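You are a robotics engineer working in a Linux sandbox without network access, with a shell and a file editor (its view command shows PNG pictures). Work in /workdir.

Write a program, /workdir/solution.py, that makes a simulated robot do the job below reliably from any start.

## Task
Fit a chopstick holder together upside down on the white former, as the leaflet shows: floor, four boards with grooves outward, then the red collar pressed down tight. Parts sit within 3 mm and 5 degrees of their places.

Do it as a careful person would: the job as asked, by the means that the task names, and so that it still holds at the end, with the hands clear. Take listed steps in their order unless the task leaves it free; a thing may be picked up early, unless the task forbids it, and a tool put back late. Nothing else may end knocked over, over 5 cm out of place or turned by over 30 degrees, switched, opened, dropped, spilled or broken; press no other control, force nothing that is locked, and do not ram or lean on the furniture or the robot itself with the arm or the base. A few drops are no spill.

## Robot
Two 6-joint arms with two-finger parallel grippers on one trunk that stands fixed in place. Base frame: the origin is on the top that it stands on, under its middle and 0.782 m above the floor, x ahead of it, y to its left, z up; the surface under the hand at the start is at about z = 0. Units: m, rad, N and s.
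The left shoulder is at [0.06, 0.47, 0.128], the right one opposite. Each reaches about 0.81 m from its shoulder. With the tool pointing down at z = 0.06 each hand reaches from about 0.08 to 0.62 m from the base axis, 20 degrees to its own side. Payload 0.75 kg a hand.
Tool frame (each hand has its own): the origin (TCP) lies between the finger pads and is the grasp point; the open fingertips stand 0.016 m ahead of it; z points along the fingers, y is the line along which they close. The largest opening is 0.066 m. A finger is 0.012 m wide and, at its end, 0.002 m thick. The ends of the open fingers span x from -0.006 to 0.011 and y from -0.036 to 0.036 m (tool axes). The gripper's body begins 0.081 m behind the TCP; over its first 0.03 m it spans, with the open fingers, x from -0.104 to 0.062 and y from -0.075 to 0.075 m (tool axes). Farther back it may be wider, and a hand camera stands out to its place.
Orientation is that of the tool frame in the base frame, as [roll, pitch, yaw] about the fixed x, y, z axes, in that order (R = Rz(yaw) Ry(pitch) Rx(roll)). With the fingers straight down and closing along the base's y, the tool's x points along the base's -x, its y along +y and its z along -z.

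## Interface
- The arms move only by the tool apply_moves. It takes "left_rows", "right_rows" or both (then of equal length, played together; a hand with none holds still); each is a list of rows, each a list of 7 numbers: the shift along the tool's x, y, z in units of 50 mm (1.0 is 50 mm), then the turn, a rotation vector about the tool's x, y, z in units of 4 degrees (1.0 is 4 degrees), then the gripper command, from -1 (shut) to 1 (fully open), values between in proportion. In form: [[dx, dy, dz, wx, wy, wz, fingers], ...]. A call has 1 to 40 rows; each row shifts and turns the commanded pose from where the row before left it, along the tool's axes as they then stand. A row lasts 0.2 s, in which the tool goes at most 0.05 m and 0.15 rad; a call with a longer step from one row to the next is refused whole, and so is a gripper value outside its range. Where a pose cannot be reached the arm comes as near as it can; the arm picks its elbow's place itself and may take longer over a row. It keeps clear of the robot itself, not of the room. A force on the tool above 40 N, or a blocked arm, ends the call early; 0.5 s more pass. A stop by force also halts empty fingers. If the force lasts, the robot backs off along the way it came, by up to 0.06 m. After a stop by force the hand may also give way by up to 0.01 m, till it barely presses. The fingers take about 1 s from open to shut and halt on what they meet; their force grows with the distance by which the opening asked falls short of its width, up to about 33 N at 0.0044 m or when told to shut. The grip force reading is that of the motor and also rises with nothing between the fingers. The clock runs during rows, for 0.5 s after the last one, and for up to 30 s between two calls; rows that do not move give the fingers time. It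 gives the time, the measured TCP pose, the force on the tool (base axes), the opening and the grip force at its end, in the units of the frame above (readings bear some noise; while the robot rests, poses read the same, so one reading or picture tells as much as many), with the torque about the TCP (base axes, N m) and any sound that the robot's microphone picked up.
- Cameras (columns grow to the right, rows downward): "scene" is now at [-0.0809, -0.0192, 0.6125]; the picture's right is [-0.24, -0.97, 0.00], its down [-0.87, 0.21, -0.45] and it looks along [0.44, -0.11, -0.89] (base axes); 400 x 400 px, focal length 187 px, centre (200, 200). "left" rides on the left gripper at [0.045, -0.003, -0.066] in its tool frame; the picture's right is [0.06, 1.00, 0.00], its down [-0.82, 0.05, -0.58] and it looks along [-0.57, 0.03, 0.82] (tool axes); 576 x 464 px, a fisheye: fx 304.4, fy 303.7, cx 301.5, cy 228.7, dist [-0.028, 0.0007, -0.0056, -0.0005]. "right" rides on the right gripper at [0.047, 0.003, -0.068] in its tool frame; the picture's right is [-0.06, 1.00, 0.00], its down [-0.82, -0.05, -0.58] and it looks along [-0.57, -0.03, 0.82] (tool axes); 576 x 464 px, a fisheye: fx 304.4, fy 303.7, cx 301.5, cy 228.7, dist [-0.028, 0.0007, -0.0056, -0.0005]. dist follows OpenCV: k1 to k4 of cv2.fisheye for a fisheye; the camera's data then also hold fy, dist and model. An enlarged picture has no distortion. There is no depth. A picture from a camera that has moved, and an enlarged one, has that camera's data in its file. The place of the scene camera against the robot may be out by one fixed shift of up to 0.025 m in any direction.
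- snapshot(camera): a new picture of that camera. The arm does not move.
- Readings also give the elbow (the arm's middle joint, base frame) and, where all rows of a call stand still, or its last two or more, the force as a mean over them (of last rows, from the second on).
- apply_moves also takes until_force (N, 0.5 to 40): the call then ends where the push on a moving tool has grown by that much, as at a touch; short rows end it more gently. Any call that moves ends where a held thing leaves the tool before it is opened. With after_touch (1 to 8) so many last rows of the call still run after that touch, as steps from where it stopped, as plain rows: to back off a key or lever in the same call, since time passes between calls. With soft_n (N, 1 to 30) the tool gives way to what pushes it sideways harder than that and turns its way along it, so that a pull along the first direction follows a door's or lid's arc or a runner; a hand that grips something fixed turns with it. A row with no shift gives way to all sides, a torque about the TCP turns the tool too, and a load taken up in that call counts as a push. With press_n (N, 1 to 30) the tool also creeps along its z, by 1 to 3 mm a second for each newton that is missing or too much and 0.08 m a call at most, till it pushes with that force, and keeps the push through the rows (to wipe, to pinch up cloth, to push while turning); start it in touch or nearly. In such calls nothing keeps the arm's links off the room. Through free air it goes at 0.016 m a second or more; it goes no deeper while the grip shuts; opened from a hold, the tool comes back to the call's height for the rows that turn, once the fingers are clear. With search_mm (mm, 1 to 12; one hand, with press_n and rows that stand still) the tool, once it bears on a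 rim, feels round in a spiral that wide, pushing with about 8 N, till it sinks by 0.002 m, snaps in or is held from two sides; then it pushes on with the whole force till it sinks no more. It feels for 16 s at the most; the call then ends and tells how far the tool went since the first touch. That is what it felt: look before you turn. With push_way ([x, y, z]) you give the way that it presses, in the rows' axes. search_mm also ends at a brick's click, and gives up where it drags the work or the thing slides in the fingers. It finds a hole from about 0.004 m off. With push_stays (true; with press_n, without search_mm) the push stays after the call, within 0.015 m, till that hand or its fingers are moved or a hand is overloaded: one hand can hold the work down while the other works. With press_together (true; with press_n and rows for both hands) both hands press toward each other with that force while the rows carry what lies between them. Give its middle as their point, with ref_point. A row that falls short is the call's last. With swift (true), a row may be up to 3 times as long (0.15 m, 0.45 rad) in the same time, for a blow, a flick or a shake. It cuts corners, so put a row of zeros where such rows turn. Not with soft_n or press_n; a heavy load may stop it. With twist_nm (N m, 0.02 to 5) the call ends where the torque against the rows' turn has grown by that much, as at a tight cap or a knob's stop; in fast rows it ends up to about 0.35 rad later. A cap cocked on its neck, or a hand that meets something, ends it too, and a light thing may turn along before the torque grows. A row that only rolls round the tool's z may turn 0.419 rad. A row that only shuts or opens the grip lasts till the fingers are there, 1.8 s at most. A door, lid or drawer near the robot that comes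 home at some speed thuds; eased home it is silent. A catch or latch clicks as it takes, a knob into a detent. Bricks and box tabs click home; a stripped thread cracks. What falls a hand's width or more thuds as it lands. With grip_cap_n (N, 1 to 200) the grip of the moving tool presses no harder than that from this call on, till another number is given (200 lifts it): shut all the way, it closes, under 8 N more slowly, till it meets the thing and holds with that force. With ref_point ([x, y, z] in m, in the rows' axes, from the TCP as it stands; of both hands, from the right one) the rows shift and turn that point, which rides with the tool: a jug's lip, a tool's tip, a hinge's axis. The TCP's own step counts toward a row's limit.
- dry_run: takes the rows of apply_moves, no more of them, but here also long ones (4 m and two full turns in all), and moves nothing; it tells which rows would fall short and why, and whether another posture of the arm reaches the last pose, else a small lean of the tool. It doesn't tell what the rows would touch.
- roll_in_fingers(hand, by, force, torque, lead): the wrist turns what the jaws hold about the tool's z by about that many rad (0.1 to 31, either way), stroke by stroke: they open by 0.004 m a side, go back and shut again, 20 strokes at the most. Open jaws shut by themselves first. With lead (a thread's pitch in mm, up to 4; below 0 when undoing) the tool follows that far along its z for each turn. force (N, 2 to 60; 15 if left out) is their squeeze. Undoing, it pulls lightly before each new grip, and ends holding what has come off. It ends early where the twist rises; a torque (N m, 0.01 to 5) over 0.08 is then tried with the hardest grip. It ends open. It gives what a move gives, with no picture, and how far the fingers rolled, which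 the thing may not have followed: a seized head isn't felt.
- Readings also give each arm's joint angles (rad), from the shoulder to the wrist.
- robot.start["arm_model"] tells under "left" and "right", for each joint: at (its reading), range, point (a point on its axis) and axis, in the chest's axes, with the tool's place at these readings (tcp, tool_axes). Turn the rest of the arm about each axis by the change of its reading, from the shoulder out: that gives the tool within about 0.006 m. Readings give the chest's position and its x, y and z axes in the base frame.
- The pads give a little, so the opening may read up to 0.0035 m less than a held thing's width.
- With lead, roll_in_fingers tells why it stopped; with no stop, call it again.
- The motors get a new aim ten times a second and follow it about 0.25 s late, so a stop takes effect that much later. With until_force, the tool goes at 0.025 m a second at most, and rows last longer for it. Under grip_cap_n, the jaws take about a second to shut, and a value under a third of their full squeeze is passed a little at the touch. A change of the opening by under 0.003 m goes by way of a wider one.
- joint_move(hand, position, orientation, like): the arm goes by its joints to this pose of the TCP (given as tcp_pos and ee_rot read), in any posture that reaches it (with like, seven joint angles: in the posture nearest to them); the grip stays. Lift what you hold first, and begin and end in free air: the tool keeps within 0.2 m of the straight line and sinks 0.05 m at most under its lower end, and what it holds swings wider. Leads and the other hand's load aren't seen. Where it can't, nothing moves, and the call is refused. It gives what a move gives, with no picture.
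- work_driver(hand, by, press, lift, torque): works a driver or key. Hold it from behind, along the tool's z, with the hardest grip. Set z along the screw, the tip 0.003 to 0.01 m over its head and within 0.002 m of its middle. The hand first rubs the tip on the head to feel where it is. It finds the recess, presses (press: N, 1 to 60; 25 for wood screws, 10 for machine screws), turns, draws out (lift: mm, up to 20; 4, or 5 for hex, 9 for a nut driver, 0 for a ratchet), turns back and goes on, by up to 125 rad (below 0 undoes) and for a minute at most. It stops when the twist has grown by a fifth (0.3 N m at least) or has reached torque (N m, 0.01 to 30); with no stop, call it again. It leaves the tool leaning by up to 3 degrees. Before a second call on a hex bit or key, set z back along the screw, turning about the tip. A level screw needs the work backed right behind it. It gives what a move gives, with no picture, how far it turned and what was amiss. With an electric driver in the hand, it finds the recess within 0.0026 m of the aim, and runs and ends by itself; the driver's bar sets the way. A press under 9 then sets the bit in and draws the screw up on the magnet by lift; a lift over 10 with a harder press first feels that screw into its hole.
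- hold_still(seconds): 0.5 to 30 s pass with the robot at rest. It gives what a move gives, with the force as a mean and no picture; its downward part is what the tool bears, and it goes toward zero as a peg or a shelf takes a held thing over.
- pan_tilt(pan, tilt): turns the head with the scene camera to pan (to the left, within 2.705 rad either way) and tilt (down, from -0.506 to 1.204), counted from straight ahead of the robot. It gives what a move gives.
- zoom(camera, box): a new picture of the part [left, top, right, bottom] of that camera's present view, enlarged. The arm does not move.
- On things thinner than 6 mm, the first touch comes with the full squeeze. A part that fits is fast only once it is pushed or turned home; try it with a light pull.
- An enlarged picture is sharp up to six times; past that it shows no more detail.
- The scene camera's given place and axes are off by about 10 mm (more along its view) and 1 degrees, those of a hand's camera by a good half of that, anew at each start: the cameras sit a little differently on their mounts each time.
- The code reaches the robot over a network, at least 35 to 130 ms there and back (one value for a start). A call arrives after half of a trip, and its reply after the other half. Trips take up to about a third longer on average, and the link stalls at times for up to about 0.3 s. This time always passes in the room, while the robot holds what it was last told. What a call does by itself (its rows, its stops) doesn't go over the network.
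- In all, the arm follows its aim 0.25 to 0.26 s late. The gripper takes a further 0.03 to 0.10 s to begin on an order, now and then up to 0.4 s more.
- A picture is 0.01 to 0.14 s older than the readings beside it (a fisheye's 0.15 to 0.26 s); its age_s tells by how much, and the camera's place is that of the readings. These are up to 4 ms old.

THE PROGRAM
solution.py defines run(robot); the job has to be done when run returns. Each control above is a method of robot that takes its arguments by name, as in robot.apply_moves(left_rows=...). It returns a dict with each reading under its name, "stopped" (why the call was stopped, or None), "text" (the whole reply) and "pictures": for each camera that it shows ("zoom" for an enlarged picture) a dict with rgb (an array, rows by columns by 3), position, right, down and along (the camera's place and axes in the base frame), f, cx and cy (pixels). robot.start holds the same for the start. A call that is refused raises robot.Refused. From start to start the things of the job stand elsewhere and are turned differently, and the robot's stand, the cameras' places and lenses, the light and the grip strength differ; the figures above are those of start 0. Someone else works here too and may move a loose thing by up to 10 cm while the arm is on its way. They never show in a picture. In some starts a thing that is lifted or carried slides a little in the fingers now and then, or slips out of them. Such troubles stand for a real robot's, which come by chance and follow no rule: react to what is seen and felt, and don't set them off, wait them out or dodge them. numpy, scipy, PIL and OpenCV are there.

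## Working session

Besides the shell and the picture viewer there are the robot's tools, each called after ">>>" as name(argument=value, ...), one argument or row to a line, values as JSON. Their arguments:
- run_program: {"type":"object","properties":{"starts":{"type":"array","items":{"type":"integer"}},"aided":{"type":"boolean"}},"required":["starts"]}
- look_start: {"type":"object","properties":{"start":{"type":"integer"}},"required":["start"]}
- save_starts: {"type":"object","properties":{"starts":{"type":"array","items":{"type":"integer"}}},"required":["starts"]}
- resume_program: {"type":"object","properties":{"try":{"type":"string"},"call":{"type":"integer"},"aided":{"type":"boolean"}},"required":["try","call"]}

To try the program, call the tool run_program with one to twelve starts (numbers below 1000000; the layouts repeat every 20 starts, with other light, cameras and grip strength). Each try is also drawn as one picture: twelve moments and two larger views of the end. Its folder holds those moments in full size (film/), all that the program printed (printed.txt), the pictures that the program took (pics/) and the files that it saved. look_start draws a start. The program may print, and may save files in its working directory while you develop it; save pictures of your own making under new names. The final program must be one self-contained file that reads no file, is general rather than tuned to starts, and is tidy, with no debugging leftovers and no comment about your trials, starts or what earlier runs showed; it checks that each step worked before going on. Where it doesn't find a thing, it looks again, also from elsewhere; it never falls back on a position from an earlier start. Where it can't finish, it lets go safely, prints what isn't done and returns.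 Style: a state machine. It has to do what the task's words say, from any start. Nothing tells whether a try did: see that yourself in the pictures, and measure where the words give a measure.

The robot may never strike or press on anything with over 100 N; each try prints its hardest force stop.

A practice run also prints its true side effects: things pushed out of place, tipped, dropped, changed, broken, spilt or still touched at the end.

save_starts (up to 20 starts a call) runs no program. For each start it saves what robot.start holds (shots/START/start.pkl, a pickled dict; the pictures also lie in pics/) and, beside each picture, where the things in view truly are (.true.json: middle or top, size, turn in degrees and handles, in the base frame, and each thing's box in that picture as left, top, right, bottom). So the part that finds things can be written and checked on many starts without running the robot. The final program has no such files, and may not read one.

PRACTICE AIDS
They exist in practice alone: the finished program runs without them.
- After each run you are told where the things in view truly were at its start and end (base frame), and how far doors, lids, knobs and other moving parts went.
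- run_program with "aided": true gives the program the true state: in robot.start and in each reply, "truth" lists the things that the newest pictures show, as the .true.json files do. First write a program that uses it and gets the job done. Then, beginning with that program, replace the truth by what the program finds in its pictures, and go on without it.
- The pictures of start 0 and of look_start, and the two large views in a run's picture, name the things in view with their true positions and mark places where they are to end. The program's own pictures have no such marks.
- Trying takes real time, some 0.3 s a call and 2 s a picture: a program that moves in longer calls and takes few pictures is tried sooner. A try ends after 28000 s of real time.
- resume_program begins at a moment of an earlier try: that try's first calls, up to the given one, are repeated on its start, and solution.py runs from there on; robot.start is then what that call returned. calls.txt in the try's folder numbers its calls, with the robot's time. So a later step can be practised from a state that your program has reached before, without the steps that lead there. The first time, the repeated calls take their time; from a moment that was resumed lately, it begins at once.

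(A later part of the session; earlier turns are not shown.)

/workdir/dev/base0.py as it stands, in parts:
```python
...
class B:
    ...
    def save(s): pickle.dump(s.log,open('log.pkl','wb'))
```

>>> run_program(
  starts=[832,833,834,835,836,837,838,839,840,841,842,848],
)

```text
start 832: the program ran to its end; ended at 697 s after 457 calls; force stops 0; side effects: none; picture: runs/055_start832/film.png
truly, at the start (base frame, m): narrow side board middle [0.214, 0.17, 0.068], turned -90.0 degrees; narrow side board middle [0.355, -0.295, 0.068], turned -89.0 degrees; wide side board middle [0.374, 0.171, 0.068], turned -90.0 degrees; wide side board middle [0.294, 0.171, 0.068], turned -90.0 degrees; floor piece middle [0.24, 0.075, 0.028], turned -90.0 degrees; clamping collar middle [0.122, -0.278, 0.016], turned -174.0 degrees; gluing former middle [0.275, -0.1, 0.06], turned -90.0 degrees; rough wooden holder middle [0.32, 0.34, 0.032], turned -162.0 degrees; rough wooden holder middle [0.235, 0.32, 0.032], turned -160.0 degrees; rough wooden holder middle [0.405, 0.365, 0.032], turned -157.0 degrees; parts board middle [0.29, 0.126, 0.014], turned -90.0 degrees; rough wooden holder middle [0.53, 0.3, 0.059], turned -62.0 degrees; holder leaflet middle [0.566, -0.026, 0.133], turned -87.0 degrees; rough wooden holder middle [0.3, 0.49, 0.032], turned -110.0 degrees; wood chip middle [0.49, 0.444, 0.004], turned 108.0 degrees; wood chip middle [0.475, 0.5, 0.003], turned 134.0 degrees
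truly, at the end (base frame, m): narrow side board middle [0.275, -0.071, 0.073], turned 180.0 degrees; narrow side board middle [0.275, -0.129, 0.073], turned 0.0 degrees; wide side board middle [0.304, -0.1, 0.073], turned 90.0 degrees; wide side board middle [0.246, -0.1, 0.073], turned -90.0 degrees; floor piece middle [0.275, -0.1, 0.116], turned -90.0 degrees; clamping collar middle [0.275, -0.1, 0.071], turned -90.0 degrees; grinder switch middle [0.398, -0.546, 0.068], slid to -0.0 (shut 0.0, open 0.012); rough wooden holder middle [0.32, 0.34, 0.032], turned -162.0 degrees; speed dial middle [0.289, -0.568, 0.025], turned to 90.0 degrees (shut 0.0, open 180.0); angle grinder middle [0.364, -0.537, 0.034], turned -4.0 degrees; rough wooden holder middle [0.235, 0.32, 0.032], turned -160.0 degrees; rough wooden holder middle [0.3, 0.49, 0.032], turned -110.0 degrees; rough wooden holder middle [0.405, 0.365, 0.032], turned -157.0 degrees; sanding pad middle [0.485, -0.483, 0.049], turned to -0.0 degrees (shut 0.0, open 360.0); mounted sanding disc middle [0.485, -0.472, 0.05], turned -4.0 degrees; parts board middle [0.271, -0.331, 0.014], turned -89.0 degrees
truly, parts that move: grinder switch slides from 0 (shut) to 12 (open) mm: -0 at the start, -0 to -0 on the way, -0 at the end; sanding pad turns from 0 (shut) to 360 (open) degrees: -0 at the start, -0 to -0 on the way, -0 at the end; speed dial turns from 0 (shut) to 180 (open) degrees: 90 at the start, 90 to 90 on the way, 90 at the end
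The holder is fitted together.

start 833: the program ran to its end; ended at 747 s after 486 calls; force stops 0; side effects: none; picture: runs/055_start833/film.png
truly, at the start (base frame, m): narrow side board middle [0.285, 0.118, 0.068], turned -95.0 degrees; narrow side board middle [0.432, -0.316, 0.068], turned -92.0 degrees; wide side board middle [0.444, 0.103, 0.068], turned -95.0 degrees; wide side board middle [0.364, 0.111, 0.068], turned -95.0 degrees; floor piece middle [0.301, 0.021, 0.028], turned -95.0 degrees; clamping collar middle [0.274, -0.418, 0.018], turned -17.0 degrees; rough wooden holder middle [0.285, 0.27, 0.032], turned -160.0 degrees; parts board middle [0.355, 0.066, 0.014], turned -95.0 degrees; gluing former middle [0.325, -0.15, 0.06], turned -90.0 degrees; rough wooden holder middle [0.37, 0.29, 0.032], turned -162.0 degrees; rough wooden holder middle [0.455, 0.315, 0.032], turned -157.0 degrees; rough wooden holder middle [0.58, 0.25, 0.059], turned -62.0 degrees; rough wooden holder middle [0.35, 0.44, 0.032], turned -110.0 degrees; parts board middle [0.346, -0.347, 0.014], turned -92.0 degrees; holder leaflet middle [0.612, -0.098, 0.133], turned -89.0 degrees; rough wooden holder middle [0.525, -0.381, 0.059], turned -82.0 degrees
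truly, at the end (base frame, m): narrow side board middle [0.325, -0.121, 0.073], turned 180.0 degrees; narrow side board middle [0.325, -0.179, 0.073], turned 0.0 degrees; wide side board middle [0.354, -0.15, 0.073], turned 90.0 degrees; wide side board middle [0.296, -0.15, 0.073], turned -90.0 degrees; floor piece middle [0.325, -0.15, 0.116], turned -90.0 degrees; clamping collar middle [0.325, -0.15, 0.071], turned 90.0 degrees; rough wooden holder middle [0.35, 0.44, 0.032], turned -110.0 degrees; grinder switch middle [0.448, -0.596, 0.068], slid to -0.0 (shut 0.0, open 0.012); rough wooden holder middle [0.285, 0.27, 0.032], turned -160.0 degrees; speed dial middle [0.339, -0.618, 0.025], turned to 90.0 degrees (shut 0.0, open 180.0); rough wooden holder middle [0.37, 0.29, 0.032], turned -162.0 degrees; angle grinder middle [0.414, -0.587, 0.034], turned -4.0 degrees; hand brush middle [0.32, 0.63, 0.039], turned -82.0 degrees; parts board middle [0.346, -0.348, 0.014], turned -92.0 degrees; rough wooden holder middle [0.455, 0.315, 0.032], turned -157.0 degrees; mounted sanding disc middle [0.535, -0.522, 0.05], turned -4.0 degrees
truly, parts that move: grinder switch slides from 0 (shut) to 12 (open) mm: -0 at the start, -0 to -0 on the way, -0 at the end; sanding pad turns from 0 (shut) to 360 (open) degrees: -0 at the start, -0 to -0 on the way, -0 at the end; speed dial turns from 0 (shut) to 180 (open) degrees: 90 at the start, 90 to 90 on the way, 90 at the end
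The holder is fitted together.

start 834: the program ran to its end; ended at 699 s after 448 calls; force stops 0; side effects: none; picture: runs/055_start834/film.png
truly, at the start (base frame, m): narrow side board middle [0.252, 0.145, 0.068], turned -91.0 degrees; narrow side board middle [0.383, -0.263, 0.068], turned -90.0 degrees; wide side board middle [0.412, 0.142, 0.068], turned -91.0 degrees; wide side board middle [0.332, 0.144, 0.068], turned -91.0 degrees; floor piece middle [0.276, 0.05, 0.028], turned -91.0 degrees; clamping collar middle [0.175, -0.264, 0.018], turned -83.0 degrees; gluing former middle [0.275, -0.1, 0.06], turned -90.0 degrees; holder leaflet middle [0.57, -0.015, 0.133], turned -92.0 degrees; parts board middle [0.327, 0.099, 0.014], turned -91.0 degrees; rough wooden holder middle [0.235, 0.32, 0.032], turned -160.0 degrees; rough wooden holder middle [0.32, 0.34, 0.032], turned -162.0 degrees; rough wooden holder middle [0.405, 0.365, 0.032], turned -157.0 degrees; parts board middle [0.299, -0.298, 0.014], turned -90.0 degrees; rough wooden holder middle [0.475, -0.331, 0.059], turned -82.0 degrees; rough wooden holder middle [0.53, 0.3, 0.059], turned -62.0 degrees; rough wooden holder middle [0.3, 0.49, 0.032], turned -110.0 degrees
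truly, at the end (base frame, m): narrow side board middle [0.275, -0.071, 0.073], turned 180.0 degrees; narrow side board middle [0.275, -0.129, 0.073], turned 0.0 degrees; wide side board middle [0.304, -0.1, 0.073], turned 90.0 degrees; wide side board middle [0.246, -0.1, 0.073], turned -90.0 degrees; floor piece middle [0.275, -0.1, 0.116], turned -90.0 degrees; clamping collar middle [0.275, -0.1, 0.07], turned -90.0 degrees; grinder switch middle [0.398, -0.546, 0.068], slid to -0.0 (shut 0.0, open 0.012); rough wooden holder middle [0.32, 0.34, 0.032], turned -162.0 degrees; rough wooden holder middle [0.235, 0.32, 0.032], turned -160.0 degrees; speed dial middle [0.289, -0.568, 0.025], turned to 90.0 degrees (shut 0.0, open 180.0); rough wooden holder middle [0.3, 0.49, 0.032], turned -110.0 degrees; angle grinder middle [0.364, -0.537, 0.034], turned -4.0 degrees; rough wooden holder middle [0.405, 0.365, 0.032], turned -157.0 degrees; sanding pad middle [0.485, -0.483, 0.049], turned to -0.0 degrees (shut 0.0, open 360.0); mounted sanding disc middle [0.485, -0.472, 0.05], turned -4.0 degrees; hand brush middle [0.27, 0.68, 0.039], turned -82.0 degrees
truly, parts that move: grinder switch slides from 0 (shut) to 12 (open) mm: -0 at the start, -0 to -0 on the way, -0 at the end; sanding pad turns from 0 (shut) to 360 (open) degrees: -0 at the start, -0 to -0 on the way, -0 at the end; speed dial turns from 0 (shut) to 180 (open) degrees: 90 at the start, 90 to 90 on the way, 90 at the end
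The holder is fitted together.

start 835: the program ran to its end; ended at 698 s after 463 calls; force stops 0; side effects: none; picture: runs/055_start835/film.png
truly, at the start (base frame, m): narrow side board middle [0.258, 0.145, 0.068], turned -89.0 degrees; narrow side board middle [0.372, -0.289, 0.068], turned -88.0 degrees; wide side board middle [0.418, 0.147, 0.068], turned -89.0 degrees; wide side board middle [0.338, 0.146, 0.068], turned -89.0 degrees; floor piece middle [0.284, 0.05, 0.028], turned -89.0 degrees; clamping collar middle [0.217, -0.362, 0.018], turned 78.0 degrees; gluing former middle [0.325, -0.1, 0.06], turned -90.0 degrees; rough wooden holder middle [0.285, 0.32, 0.032], turned -160.0 degrees; rough wooden holder middle [0.37, 0.34, 0.032], turned -162.0 degrees; parts board middle [0.334, 0.101, 0.014], turned -89.0 degrees; rough wooden holder middle [0.455, 0.365, 0.032], turned -157.0 degrees; holder leaflet middle [0.616, -0.056, 0.133], turned -94.0 degrees; rough wooden holder middle [0.58, 0.3, 0.059], turned -62.0 degrees; rough wooden holder middle [0.35, 0.49, 0.032], turned -110.0 degrees; parts board middle [0.289, -0.328, 0.014], turned -88.0 degrees; wood chip middle [0.54, 0.444, 0.004], turned 108.0 degrees
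truly, at the end (base frame, m): narrow side board middle [0.325, -0.071, 0.073], turned 180.0 degrees; narrow side board middle [0.325, -0.129, 0.073], turned 0.0 degrees; wide side board middle [0.354, -0.1, 0.073], turned 90.0 degrees; wide side board middle [0.296, -0.1, 0.073], turned -90.0 degrees; floor piece middle [0.325, -0.1, 0.116], turned -90.0 degrees; clamping collar middle [0.325, -0.1, 0.071], turned -90.0 degrees; grinder switch middle [0.448, -0.546, 0.068], slid to -0.0 (shut 0.0, open 0.012); rough wooden holder middle [0.285, 0.32, 0.032], turned -160.0 degrees; speed dial middle [0.339, -0.568, 0.025], turned to 90.0 degrees (shut 0.0, open 180.0); rough wooden holder middle [0.37, 0.34, 0.032], turned -162.0 degrees; rough wooden holder middle [0.35, 0.49, 0.032], turned -110.0 degrees; angle grinder middle [0.414, -0.537, 0.034], turned -4.0 degrees; rough wooden holder middle [0.455, 0.365, 0.032], turned -157.0 degrees; parts board middle [0.289, -0.328, 0.014], turned -88.0 degrees; sanding pad middle [0.535, -0.483, 0.049], turned to -0.0 degrees (shut 0.0, open 360.0); mounted sanding disc middle [0.535, -0.472, 0.05], turned -4.0 degrees
truly, parts that move: grinder switch slides from 0 (shut) to 12 (open) mm: -0 at the start, -0 to -0 on the way, -0 at the end; sanding pad turns from 0 (shut) to 360 (open) degrees: -0 at the start, -0 to -0 on the way, -0 at the end; speed dial turns from 0 (shut) to 180 (open) degrees: 90 at the start, 90 to 90 on the way, 90 at the end
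The holder is fitted together.

start 836: the program ran to its end; ended at 671 s after 451 calls; force stops 0; side effects: none; picture: runs/055_start836/film.png
truly, at the start (base frame, m): narrow side board middle [0.243, 0.083, 0.068], turned -88.0 degrees; narrow side board middle [0.42, -0.333, 0.068], turned -90.0 degrees; wide side board middle [0.402, 0.088, 0.068], turned -88.0 degrees; wide side board middle [0.323, 0.085, 0.068], turned -88.0 degrees; floor piece middle [0.271, -0.012, 0.028], turned -88.0 degrees; clamping collar middle [0.22, -0.373, 0.018], turned 108.0 degrees; gluing former middle [0.325, -0.15, 0.06], turned -90.0 degrees; rough wooden holder middle [0.285, 0.27, 0.032], turned -160.0 degrees; rough wooden holder middle [0.37, 0.29, 0.032], turned -162.0 degrees; parts board middle [0.319, 0.04, 0.014], turned -88.0 degrees; rough wooden holder middle [0.455, 0.315, 0.032], turned -157.0 degrees; holder leaflet middle [0.6, -0.107, 0.133], turned -86.0 degrees; rough wooden holder middle [0.58, 0.25, 0.059], turned -62.0 degrees; parts board middle [0.335, -0.368, 0.014], turned -90.0 degrees; rough wooden holder middle [0.35, 0.44, 0.032], turned -110.0 degrees; rough wooden holder middle [0.525, -0.381, 0.059], turned -82.0 degrees
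truly, at the end (base frame, m): narrow side board middle [0.325, -0.121, 0.073], turned 180.0 degrees; narrow side board middle [0.325, -0.179, 0.073], turned 0.0 degrees; wide side board middle [0.354, -0.15, 0.073], turned 90.0 degrees; wide side board middle [0.296, -0.15, 0.073], turned -90.0 degrees; floor piece middle [0.325, -0.15, 0.116], turned -90.0 degrees; clamping collar middle [0.325, -0.15, 0.07], turned 90.0 degrees; rough wooden holder middle [0.35, 0.44, 0.032], turned -110.0 degrees; grinder switch middle [0.448, -0.596, 0.068], slid to -0.0 (shut 0.0, open 0.012); rough wooden holder middle [0.285, 0.27, 0.032], turned -160.0 degrees; speed dial middle [0.339, -0.618, 0.025], turned to 90.0 degrees (shut 0.0, open 180.0); rough wooden holder middle [0.37, 0.29, 0.032], turned -162.0 degrees; angle grinder middle [0.414, -0.587, 0.034], turned -4.0 degrees; hand brush middle [0.32, 0.63, 0.039], turned -82.0 degrees; parts board middle [0.335, -0.368, 0.014], turned -90.0 degrees; rough wooden holder middle [0.455, 0.315, 0.032], turned -157.0 degrees; mounted sanding disc middle [0.535, -0.522, 0.05], turned -4.0 degrees
truly, parts that move: grinder switch slides from 0 (shut) to 12 (open) mm: -0 at the start, -0 to -0 on the way, -0 at the end; sanding pad turns from 0 (shut) to 360 (open) degrees: -0 at the start, -0 to -0 on the way, -0 at the end; speed dial turns from 0 (shut) to 180 (open) degrees: 90 at the start, 90 to 90 on the way, 90 at the end
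The holder is fitted together.

start 837: the program ran to its end; ended at 655 s after 433 calls; force stops 0; side effects: none; picture: runs/055_start837/film.png
truly, at the start (base frame, m): narrow side board middle [0.303, 0.099, 0.068], turned -86.0 degrees; narrow side board middle [0.402, -0.343, 0.068], turned -93.0 degrees; wide side board middle [0.463, 0.109, 0.068], turned -86.0 degrees; wide side board middle [0.383, 0.104, 0.068], turned -86.0 degrees; floor piece middle [0.334, 0.006, 0.028], turned -86.0 degrees; clamping collar middle [0.222, -0.385, 0.018], turned 121.0 degrees; gluing former middle [0.325, -0.15, 0.06], turned -90.0 degrees; rough wooden holder middle [0.285, 0.27, 0.032], turned -160.0 degrees; rough wooden holder middle [0.37, 0.29, 0.032], turned -162.0 degrees; parts board middle [0.381, 0.059, 0.014], turned -86.0 degrees; rough wooden holder middle [0.455, 0.315, 0.032], turned -157.0 degrees; holder leaflet middle [0.623, -0.06, 0.133], turned -90.0 degrees; parts board middle [0.316, -0.374, 0.014], turned -93.0 degrees; rough wooden holder middle [0.58, 0.25, 0.059], turned -62.0 degrees; rough wooden holder middle [0.35, 0.44, 0.032], turned -110.0 degrees; rough wooden holder middle [0.525, -0.381, 0.059], turned -82.0 degrees
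truly, at the end (base frame, m): narrow side board middle [0.325, -0.121, 0.073], turned 180.0 degrees; narrow side board middle [0.325, -0.179, 0.073], turned 0.0 degrees; wide side board middle [0.354, -0.15, 0.073], turned 90.0 degrees; wide side board middle [0.296, -0.15, 0.073], turned -90.0 degrees; floor piece middle [0.325, -0.15, 0.116], turned -90.0 degrees; clamping collar middle [0.325, -0.15, 0.071], turned 90.0 degrees; rough wooden holder middle [0.35, 0.44, 0.032], turned -110.0 degrees; grinder switch middle [0.448, -0.596, 0.068], slid to -0.0 (shut 0.0, open 0.012); speed dial middle [0.339, -0.618, 0.025], turned to 90.0 degrees (shut 0.0, open 180.0); rough wooden holder middle [0.285, 0.27, 0.032], turned -160.0 degrees; rough wooden holder middle [0.37, 0.29, 0.032], turned -162.0 degrees; angle grinder middle [0.414, -0.587, 0.034], turned -4.0 degrees; hand brush middle [0.32, 0.63, 0.039], turned -82.0 degrees; parts board middle [0.316, -0.374, 0.014], turned -93.0 degrees; rough wooden holder middle [0.455, 0.315, 0.032], turned -157.0 degrees; mounted sanding disc middle [0.535, -0.522, 0.05], turned -4.0 degrees
truly, parts that move: grinder switch slides from 0 (shut) to 12 (open) mm: -0 at the start, -0 to -0 on the way, -0 at the end; sanding pad turns from 0 (shut) to 360 (open) degrees: -0 at the start, -0 to -0 on the way, -0 at the end; speed dial turns from 0 (shut) to 180 (open) degrees: 90 at the start, 90 to 90 on the way, 90 at the end
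The holder is fitted together.

start 838: the program ran to its end; ended at 733 s after 486 calls; force stops 0; side effects: none; picture: runs/055_start838/film.png
truly, at the start (base frame, m): narrow side board middle [0.234, 0.161, 0.068], turned -93.0 degrees; narrow side board middle [0.357, -0.299, 0.068], turned -98.0 degrees; wide side board middle [0.394, 0.153, 0.068], turned -93.0 degrees; wide side board middle [0.314, 0.157, 0.068], turned -93.0 degrees; floor piece middle [0.254, 0.065, 0.028], turned -93.0 degrees; clamping collar middle [0.165, -0.304, 0.018], turned 28.0 degrees; gluing former middle [0.275, -0.1, 0.06], turned -90.0 degrees; rough wooden holder middle [0.32, 0.34, 0.032], turned -162.0 degrees; rough wooden holder middle [0.235, 0.32, 0.032], turned -160.0 degrees; rough wooden holder middle [0.405, 0.365, 0.032], turned -157.0 degrees; rough wooden holder middle [0.53, 0.3, 0.059], turned -62.0 degrees; parts board middle [0.307, 0.112, 0.014], turned -93.0 degrees; holder leaflet middle [0.565, -0.035, 0.133], turned -89.0 degrees; rough wooden holder middle [0.3, 0.49, 0.032], turned -110.0 degrees; wood chip middle [0.49, 0.444, 0.004], turned 108.0 degrees; parts board middle [0.269, -0.321, 0.014], turned -98.0 degrees
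truly, at the end (base frame, m): narrow side board middle [0.275, -0.071, 0.073], turned 180.0 degrees; narrow side board middle [0.275, -0.129, 0.073], turned 0.0 degrees; wide side board middle [0.304, -0.1, 0.073], turned 90.0 degrees; wide side board middle [0.246, -0.1, 0.074], turned -90.0 degrees; floor piece middle [0.275, -0.1, 0.116], turned -90.0 degrees; clamping collar middle [0.275, -0.1, 0.071], turned -90.0 degrees; grinder switch middle [0.398, -0.546, 0.068], slid to -0.0 (shut 0.0, open 0.012); rough wooden holder middle [0.32, 0.34, 0.032], turned -162.0 degrees; angle grinder middle [0.364, -0.537, 0.034], turned -4.0 degrees; rough wooden holder middle [0.235, 0.32, 0.032], turned -160.0 degrees; rough wooden holder middle [0.3, 0.49, 0.032], turned -110.0 degrees; speed dial middle [0.289, -0.568, 0.025], turned to 90.0 degrees (shut 0.0, open 180.0); rough wooden holder middle [0.405, 0.365, 0.032], turned -157.0 degrees; mounted sanding disc middle [0.485, -0.472, 0.05], turned -4.0 degrees; sanding pad middle [0.485, -0.483, 0.049], turned to -0.0 degrees (shut 0.0, open 360.0); rough wooden holder middle [0.475, -0.331, 0.059], turned -82.0 degrees
truly, parts that move: grinder switch slides from 0 (shut) to 12 (open) mm: -0 at the start, -0 to -0 on the way, -0 at the end; sanding pad turns from 0 (shut) to 360 (open) degrees: -0 at the start, -0 to -0 on the way, -0 at the end; speed dial turns from 0 (shut) to 180 (open) degrees: 90 at the start, 90 to 90 on the way, 90 at the end
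Trouble in PICK: stopped in row 7 (right hand): the held thing left the tool; the commanded pose is now the measured one
The holder is fitted together.

start 839: the program ran to its end; ended at 705 s after 468 calls; force stops 0; side effects: none; picture: runs/055_start839/film.png
truly, at the start (base frame, m): narrow side board middle [0.304, 0.053, 0.068], turned -93.0 degrees; narrow side board middle [0.426, -0.359, 0.068], turned -87.0 degrees; wide side board middle [0.464, 0.043, 0.068], turned -93.0 degrees; wide side board middle [0.384, 0.048, 0.068], turned -93.0 degrees; floor piece middle [0.324, -0.044, 0.028], turned -93.0 degrees; clamping collar middle [0.264, -0.466, 0.018], turned -124.0 degrees; gluing former middle [0.325, -0.2, 0.06], turned -90.0 degrees; rough wooden holder middle [0.285, 0.22, 0.032], turned -160.0 degrees; rough wooden holder middle [0.37, 0.24, 0.032], turned -162.0 degrees; parts board middle [0.377, 0.003, 0.014], turned -93.0 degrees; rough wooden holder middle [0.455, 0.265, 0.032], turned -157.0 degrees; parts board middle [0.343, -0.398, 0.014], turned -87.0 degrees; rough wooden holder middle [0.58, 0.2, 0.059], turned -62.0 degrees; rough wooden holder middle [0.525, -0.431, 0.059], turned -82.0 degrees; holder leaflet middle [0.624, -0.148, 0.133], turned -92.0 degrees; rough wooden holder middle [0.35, 0.39, 0.032], turned -110.0 degrees
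truly, at the end (base frame, m): narrow side board middle [0.325, -0.171, 0.073], turned 180.0 degrees; narrow side board middle [0.325, -0.229, 0.073], turned 0.0 degrees; wide side board middle [0.354, -0.2, 0.073], turned 90.0 degrees; wide side board middle [0.296, -0.2, 0.073], turned -90.0 degrees; floor piece middle [0.325, -0.2, 0.116], turned -90.0 degrees; clamping collar middle [0.325, -0.2, 0.071], turned 90.0 degrees; rough wooden holder middle [0.35, 0.39, 0.032], turned -110.0 degrees; hand brush middle [0.32, 0.58, 0.039], turned -82.0 degrees; parts board middle [0.343, -0.398, 0.014], turned -87.0 degrees; grinder switch middle [0.448, -0.646, 0.068], slid to -0.0 (shut 0.0, open 0.012); speed dial middle [0.339, -0.668, 0.025], turned to 90.0 degrees (shut 0.0, open 180.0); rough wooden holder middle [0.285, 0.22, 0.032], turned -160.0 degrees; angle grinder middle [0.414, -0.637, 0.034], turned -4.0 degrees; rough wooden holder middle [0.37, 0.24, 0.032], turned -162.0 degrees; rough wooden holder middle [0.525, -0.431, 0.059], turned -82.0 degrees; mounted sanding disc middle [0.535, -0.572, 0.05], turned -4.0 degrees
truly, parts that move: grinder switch slides from 0 (shut) to 12 (open) mm: -0 at the start, -0 to -0 on the way, -0 at the end; sanding pad turns from 0 (shut) to 360 (open) degrees: -0 at the start, -0 to -0 on the way, -0 at the end; speed dial turns from 0 (shut) to 180 (open) degrees: 90 at the start, 90 to 90 on the way, 90 at the end
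The holder is fitted together.

start 840: the program ran to its end; ended at 656 s after 431 calls; force stops 0; side effects: none; picture: runs/055_start840/film.png
truly, at the start (base frame, m): narrow side board middle [0.251, 0.103, 0.068], turned -87.0 degrees; narrow side board middle [0.369, -0.331, 0.068], turned -94.0 degrees; wide side board middle [0.411, 0.112, 0.068], turned -87.0 degrees; wide side board middle [0.331, 0.108, 0.068], turned -87.0 degrees; floor piece middle [0.282, 0.01, 0.028], turned -87.0 degrees; clamping collar middle [0.262, -0.324, 0.018], turned 4.0 degrees; gluing former middle [0.325, -0.15, 0.06], turned -90.0 degrees; parts board middle [0.329, 0.063, 0.014], turned -87.0 degrees; rough wooden holder middle [0.285, 0.27, 0.032], turned -160.0 degrees; rough wooden holder middle [0.37, 0.29, 0.032], turned -162.0 degrees; rough wooden holder middle [0.455, 0.315, 0.032], turned -157.0 degrees; holder leaflet middle [0.614, -0.074, 0.133], turned -87.0 degrees; rough wooden holder middle [0.58, 0.25, 0.059], turned -62.0 degrees; parts board middle [0.283, -0.361, 0.014], turned -94.0 degrees; rough wooden holder middle [0.35, 0.44, 0.032], turned -110.0 degrees; rough wooden holder middle [0.525, -0.381, 0.059], turned -82.0 degrees
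truly, at the end (base frame, m): narrow side board middle [0.325, -0.121, 0.073], turned 180.0 degrees; narrow side board middle [0.325, -0.179, 0.073], turned 0.0 degrees; wide side board middle [0.354, -0.15, 0.073], turned 90.0 degrees; wide side board middle [0.296, -0.15, 0.073], turned -90.0 degrees; floor piece middle [0.325, -0.15, 0.116], turned -90.0 degrees; clamping collar middle [0.325, -0.15, 0.071], turned 90.0 degrees; rough wooden holder middle [0.35, 0.44, 0.032], turned -110.0 degrees; rough wooden holder middle [0.285, 0.27, 0.032], turned -160.0 degrees; grinder switch middle [0.448, -0.596, 0.068], slid to -0.0 (shut 0.0, open 0.012); speed dial middle [0.339, -0.618, 0.025], turned to 90.0 degrees (shut 0.0, open 180.0); rough wooden holder middle [0.37, 0.29, 0.032], turned -162.0 degrees; angle grinder middle [0.414, -0.587, 0.034], turned -4.0 degrees; hand brush middle [0.32, 0.63, 0.039], turned -82.0 degrees; parts board middle [0.283, -0.361, 0.014], turned -94.0 degrees; rough wooden holder middle [0.455, 0.315, 0.032], turned -157.0 degrees; mounted sanding disc middle [0.535, -0.522, 0.05], turned -4.0 degrees
truly, parts that move: sanding pad turns from 0 (shut) to 360 (open) degrees: -0 at the start, -0 to -0 on the way, -0 at the end; grinder switch slides from 0 (shut) to 12 (open) mm: -0 at the start, -0 to -0 on the way, -0 at the end; speed dial turns from 0 (shut) to 180 (open) degrees: 90 at the start, 90 to 90 on the way, 90 at the end
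The holder is fitted together.

start 841: the program ran to its end; ended at 767 s after 488 calls; force stops 0; side effects: none; picture: runs/055_start841/film.png
truly, at the start (base frame, m): narrow side board middle [0.257, 0.096, 0.068], turned -89.0 degrees; narrow side board middle [0.357, -0.314, 0.068], turned -86.0 degrees; wide side board middle [0.417, 0.098, 0.068], turned -89.0 degrees; wide side board middle [0.337, 0.097, 0.068], turned -89.0 degrees; floor piece middle [0.284, 0.001, 0.028], turned -89.0 degrees; clamping collar middle [0.26, -0.42, 0.018], turned -93.0 degrees; rough wooden holder middle [0.285, 0.27, 0.032], turned -160.0 degrees; gluing former middle [0.325, -0.15, 0.06], turned -90.0 degrees; rough wooden holder middle [0.37, 0.29, 0.032], turned -162.0 degrees; parts board middle [0.333, 0.052, 0.014], turned -89.0 degrees; rough wooden holder middle [0.455, 0.315, 0.032], turned -157.0 degrees; rough wooden holder middle [0.58, 0.25, 0.059], turned -62.0 degrees; holder leaflet middle [0.594, -0.076, 0.133], turned -86.0 degrees; rough wooden holder middle [0.35, 0.44, 0.032], turned -110.0 degrees; parts board middle [0.276, -0.355, 0.014], turned -86.0 degrees; rough wooden holder middle [0.525, -0.381, 0.059], turned -82.0 degrees
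truly, at the end (base frame, m): narrow side board middle [0.325, -0.121, 0.073], turned 180.0 degrees; narrow side board middle [0.325, -0.179, 0.073], turned 0.0 degrees; wide side board middle [0.354, -0.15, 0.073], turned 90.0 degrees; wide side board middle [0.296, -0.15, 0.073], turned -90.0 degrees; floor piece middle [0.325, -0.15, 0.116], turned -90.0 degrees; clamping collar middle [0.325, -0.15, 0.071], turned -90.0 degrees; rough wooden holder middle [0.35, 0.44, 0.032], turned -110.0 degrees; rough wooden holder middle [0.285, 0.27, 0.032], turned -160.0 degrees; grinder switch middle [0.448, -0.596, 0.068], slid to -0.0 (shut 0.0, open 0.012); speed dial middle [0.339, -0.618, 0.025], turned to 90.0 degrees (shut 0.0, open 180.0); rough wooden holder middle [0.37, 0.29, 0.032], turned -162.0 degrees; angle grinder middle [0.414, -0.587, 0.034], turned -4.0 degrees; hand brush middle [0.32, 0.63, 0.039], turned -82.0 degrees; parts board middle [0.276, -0.355, 0.014], turned -86.0 degrees; rough wooden holder middle [0.455, 0.315, 0.032], turned -157.0 degrees; mounted sanding disc middle [0.535, -0.522, 0.05], turned -4.0 degrees
truly, parts that move: grinder switch slides from 0 (shut) to 12 (open) mm: -0 at the start, -0 to -0 on the way, -0 at the end; sanding pad turns from 0 (shut) to 360 (open) degrees: -0 at the start, -0 to -0 on the way, -0 at the end; speed dial turns from 0 (shut) to 180 (open) degrees: 90 at the start, 90 to 90 on the way, 90 at the end
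The holder is fitted together.

start 842: the program ran to its end; ended at 650 s after 443 calls; force stops 0; side effects: none; picture: runs/055_start842/film.png
truly, at the start (base frame, m): narrow side board middle [0.23, 0.092, 0.068], turned -84.0 degrees; narrow side board middle [0.385, -0.34, 0.068], turned -92.0 degrees; wide side board middle [0.389, 0.108, 0.068], turned -84.0 degrees; wide side board middle [0.31, 0.1, 0.068], turned -84.0 degrees; floor piece middle [0.265, 0.0, 0.028], turned -84.0 degrees; clamping collar middle [0.238, -0.398, 0.018], turned 82.0 degrees; gluing former middle [0.325, -0.15, 0.06], turned -90.0 degrees; rough wooden holder middle [0.285, 0.27, 0.032], turned -160.0 degrees; parts board middle [0.31, 0.055, 0.014], turned -84.0 degrees; rough wooden holder middle [0.37, 0.29, 0.032], turned -162.0 degrees; rough wooden holder middle [0.455, 0.315, 0.032], turned -157.0 degrees; holder leaflet middle [0.601, -0.072, 0.133], turned -83.0 degrees; rough wooden holder middle [0.58, 0.25, 0.059], turned -62.0 degrees; parts board middle [0.3, -0.372, 0.014], turned -92.0 degrees; rough wooden holder middle [0.35, 0.44, 0.032], turned -110.0 degrees; rough wooden holder middle [0.525, -0.381, 0.059], turned -82.0 degrees
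truly, at the end (base frame, m): narrow side board middle [0.325, -0.121, 0.073], turned 180.0 degrees; narrow side board middle [0.325, -0.179, 0.073], turned 0.0 degrees; wide side board middle [0.354, -0.15, 0.073], turned 90.0 degrees; wide side board middle [0.296, -0.15, 0.073], turned -90.0 degrees; floor piece middle [0.325, -0.15, 0.116], turned -90.0 degrees; clamping collar middle [0.325, -0.15, 0.071], turned -90.0 degrees; rough wooden holder middle [0.35, 0.44, 0.032], turned -110.0 degrees; grinder switch middle [0.448, -0.596, 0.068], slid to -0.0 (shut 0.0, open 0.012); rough wooden holder middle [0.285, 0.27, 0.032], turned -160.0 degrees; speed dial middle [0.339, -0.618, 0.025], turned to 90.0 degrees (shut 0.0, open 180.0); rough wooden holder middle [0.37, 0.29, 0.032], turned -162.0 degrees; angle grinder middle [0.414, -0.587, 0.034], turned -4.0 degrees; parts board middle [0.3, -0.372, 0.014], turned -92.0 degrees; hand brush middle [0.32, 0.63, 0.039], turned -82.0 degrees; rough wooden holder middle [0.455, 0.315, 0.032], turned -157.0 degrees; mounted sanding disc middle [0.535, -0.522, 0.05], turned -4.0 degrees
truly, parts that move: grinder switch slides from 0 (shut) to 12 (open) mm: -0 at the start, -0 to -0 on the way, -0 at the end; sanding pad turns from 0 (shut) to 360 (open) degrees: -0 at the start, -0 to -0 on the way, -0 at the end; speed dial turns from 0 (shut) to 180 (open) degrees: 90 at the start, 90 to 90 on the way, 90 at the end
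The holder is fitted together.

start 848: the program ran to its end; ended at 691 s after 464 calls; force stops 0; side effects: none; picture: runs/055_start848/film.png
truly, at the start (base frame, m): narrow side board middle [0.18, 0.173, 0.068], turned -91.0 degrees; narrow side board middle [0.38, -0.293, 0.068], turned -93.0 degrees; wide side board middle [0.34, 0.171, 0.068], turned -91.0 degrees; wide side board middle [0.26, 0.172, 0.068], turned -91.0 degrees; floor piece middle [0.204, 0.078, 0.028], turned -91.0 degrees; clamping collar middle [0.172, -0.305, 0.018], turned 143.0 degrees; gluing former middle [0.275, -0.1, 0.06], turned -90.0 degrees; rough wooden holder middle [0.32, 0.34, 0.032], turned -162.0 degrees; rough wooden holder middle [0.235, 0.32, 0.032], turned -160.0 degrees; rough wooden holder middle [0.405, 0.365, 0.032], turned -157.0 degrees; parts board middle [0.255, 0.127, 0.014], turned -91.0 degrees; holder leaflet middle [0.546, -0.041, 0.133], turned -93.0 degrees; rough wooden holder middle [0.53, 0.3, 0.059], turned -62.0 degrees; rough wooden holder middle [0.3, 0.49, 0.032], turned -110.0 degrees; wood chip middle [0.49, 0.444, 0.004], turned 108.0 degrees; parts board middle [0.294, -0.324, 0.014], turned -93.0 degrees
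truly, at the end (base frame, m): narrow side board middle [0.275, -0.071, 0.073], turned -180.0 degrees; narrow side board middle [0.275, -0.129, 0.073], turned 0.0 degrees; wide side board middle [0.304, -0.1, 0.073], turned 90.0 degrees; wide side board middle [0.246, -0.1, 0.073], turned -90.0 degrees; floor piece middle [0.275, -0.1, 0.116], turned -90.0 degrees; clamping collar middle [0.275, -0.1, 0.071], turned 90.0 degrees; grinder switch middle [0.398, -0.546, 0.068], slid to -0.0 (shut 0.0, open 0.012); rough wooden holder middle [0.32, 0.34, 0.032], turned -162.0 degrees; angle grinder middle [0.364, -0.537, 0.034], turned -4.0 degrees; speed dial middle [0.289, -0.568, 0.025], turned to 90.0 degrees (shut 0.0, open 180.0); rough wooden holder middle [0.235, 0.32, 0.032], turned -160.0 degrees; rough wooden holder middle [0.3, 0.49, 0.032], turned -110.0 degrees; rough wooden holder middle [0.405, 0.365, 0.032], turned -157.0 degrees; sanding pad middle [0.485, -0.482, 0.049], turned to -0.0 degrees (shut 0.0, open 360.0); mounted sanding disc middle [0.485, -0.472, 0.05], turned -4.0 degrees; parts board middle [0.294, -0.324, 0.014], turned -93.0 degrees
truly, parts that move: grinder switch slides from 0 (shut) to 12 (open) mm: -0 at the start, -0 to -0 on the way, -0 at the end; sanding pad turns from 0 (shut) to 360 (open) degrees: -0 at the start, -0 to -0 on the way, -0 at the end; speed dial turns from 0 (shut) to 180 (open) degrees: 90 at the start, 90 to 90 on the way, 90 at the end
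The holder is fitted together.
```

View /workdir/runs/055_start838/film.png

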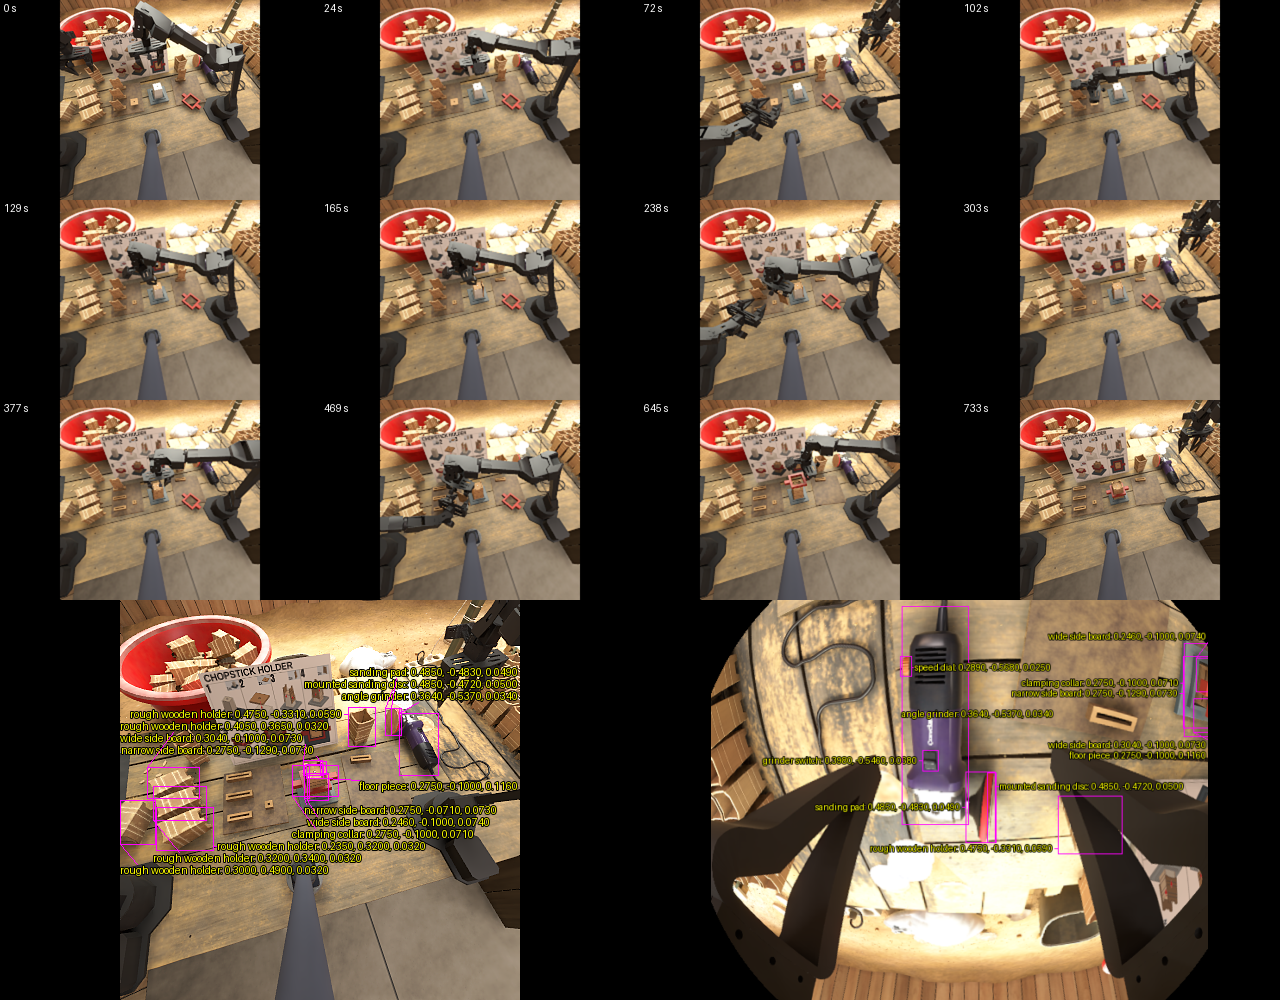

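```bash
cd /workdir; cat dev/endgauge.py; ls runs/055_start834 runs/055_start834/film
```

```text
"""endgauge.py RUN... : collar height from the last three side pictures of final-build runs"""
import sys; sys.path.insert(0,'/workdir/dev')
from lib import *
for run in sys.argv[1:]:
    fs=sorted(glob.glob(run+'/pics/*_zoom.png'),key=lambda f:int(f.split('/')[-1].split('_')[0]))
    metas=[json.load(open(f[:-3]+'json')) for f in fs]
    kinds=''.join('S' if m['position'][2]>.55 else 'h' for m in metas[-34:])
    steps=leaflet_steps()
    out=[]
    for f,m,az in zip(fs[-3:],metas[-3:],(250,270,290)):
        C=camT(m); v=View(dict(rgb=np.array(Image.open(f).convert('RGB')),f=m['f'],cx=m['cx'],cy=m['cy']),C,'right')
        ray=C[:3,:3]@np.r_[(np.array([288,288])-v.centre)/v.f,1]; ray/=norm(ray)
        p=C[:3,3]+ray*(0.06-C[2,3])/ray[2]
        cands=[]
        for dx in (-.008,0,.008):
            for dy in (-.02,-.01,0,.01,.02):
                F=shift(p[0]+dx,p[1]+dy,0)
                asm=[(s.kind.shape,F@s.seat) for s in steps]
                c=v.find(COLLAR,F@steps[-1].seat,spread(10,5),[(FORMER,F)]+asm[:-1]); cands.append(c)
        c=best(cands); F=c.pose@inv(steps[-1].seat)
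        fo=best(v.find(FORMER,F,spread(a,b),[(s.kind.shape,F@s.seat) for s in steps]) for a,b in ((2,1),(4,2)))
        F=fo.pose; fo=v.find(FORMER,F,spread(2,[.4,.4,.6]),[(s.kind.shape,F@s.seat) for s in steps]); F=fo.pose
        c=v.find(COLLAR,F@steps[-1].seat,spread([.01,.01,4],1.5),[(FORMER,F)]+[(s.kind.shape,F@s.seat) for s in steps[:-1]])
        out.append((apply(inv(F)@c.pose,COLLAR.middle)[2]*1e3,fo.support,c.support))
    print(run[-12:],kinds,'median %.2f'%np.median([o[0] for o in out]),' '.join('%.2f(%.2f %.2f)'%o for o in out),flush=True)
runs/055_start834:
calls.txt
film
film.png
pics
printed.txt
solution.py

runs/055_start834/film:
00_0s.png
01_25s.png
02_59s.png
03_91s.png
04_117s.png
05_163s.png
06_205s.png
07_286s.png
08_373s.png
09_463s.png
10_641s.png
11_699s.png
```

```bash
cd /workdir; OMP_NUM_THREADS=1 python3 dev/endgauge.py runs/055_start*; python3 - <<'EOF'
import glob
from PIL import Image, ImageDraw
runs=sorted(glob.glob('/workdir/runs/055_start*'))
W=320; im=Image.new('RGB',(4*W,3*W))
for i,r in enumerate(runs):
    fs=sorted(glob.glob(r+'/pics/*_zoom.png'),key=lambda f:int(f.split('/')[-1].split('_')[0]))
    p=Image.open(fs[-3 if i%2 else -1]).convert('RGB').resize((W,W)); ImageDraw.Draw(p).text((4,4),r[-3:],fill=(0,255,0)); im.paste(p,(i%4*W,i//4*W))
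im.save('/tmp/ends055.png')
EOF
```

```text
055_start832 hhhhhhhhhhhhhhhhhhhhhhSSSSSSSShhhh median 70.83 70.83(0.75 0.79) 70.93(0.72 0.86) 69.67(0.64 0.60)
055_start833 hhhhhhhhhhhhhhhhhhhhhhSSSSSSSShhhh median 70.23 70.23(0.69 0.65) 70.88(0.73 0.89) 70.14(0.71 0.66)
055_start834 hhhhhhhhhhhhhhhhhhhhhhSSSSSSSShhhh median 69.92 69.88(0.68 0.74) 70.32(0.74 0.89) 69.92(0.72 0.76)
055_start835 hhhhhhhhhhhhhhhhhhhhhSSSSSSSSShhhh median 69.13 69.13(0.68 0.45) 70.90(0.70 0.88) 68.31(0.75 0.58)
055_start836 hhhhhhhhhhhhhhhhhhhhSSSSSSSSSShhhh median 70.37 71.51(0.72 0.71) 70.37(0.66 0.90) 69.95(0.66 0.63)
055_start837 hhhhhhhhhhhhhhhhhhhhhSSSSSSSSShhhh median 70.45 68.99(0.79 0.67) 70.93(0.74 0.89) 70.45(0.74 0.76)
055_start838 hhhSSSShhhhhhhhhhhhhhSSSSSSSSShhhh median 70.84 70.84(0.77 0.78) 70.90(0.74 0.83) 68.66(0.79 0.62)
055_start839 hhhhhhhhhhhhhhhhhhhhSSSSSSSSSShhhh median 70.33 70.09(0.73 0.72) 70.84(0.74 0.88) 70.33(0.68 0.69)
055_start840 hhhhhhhhhhhhhhhhhhhhhhSSSSSSSShhhh median 71.09 70.73(0.69 0.78) 71.74(0.69 0.74) 71.09(0.71 0.65)
055_start841 hhhhhhhhhhhhhhhhhhhhSSSSSSSSSShhhh median 70.32 69.79(0.69 0.75) 70.61(0.72 0.89) 70.32(0.65 0.75)
055_start842 hhhhhhhhhhhhhhhhhhhSSSSSSSSSSShhhh median 71.28 71.36(0.73 0.80) 71.28(0.68 0.83) 70.53(0.62 0.84)
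055_start848 hhhhhhhhhhhhhhhhhhhhhSSSSSSSSShhhh median 71.02 71.02(0.72 0.80) 71.30(0.74 0.90) 70.65(0.67 0.66)
```

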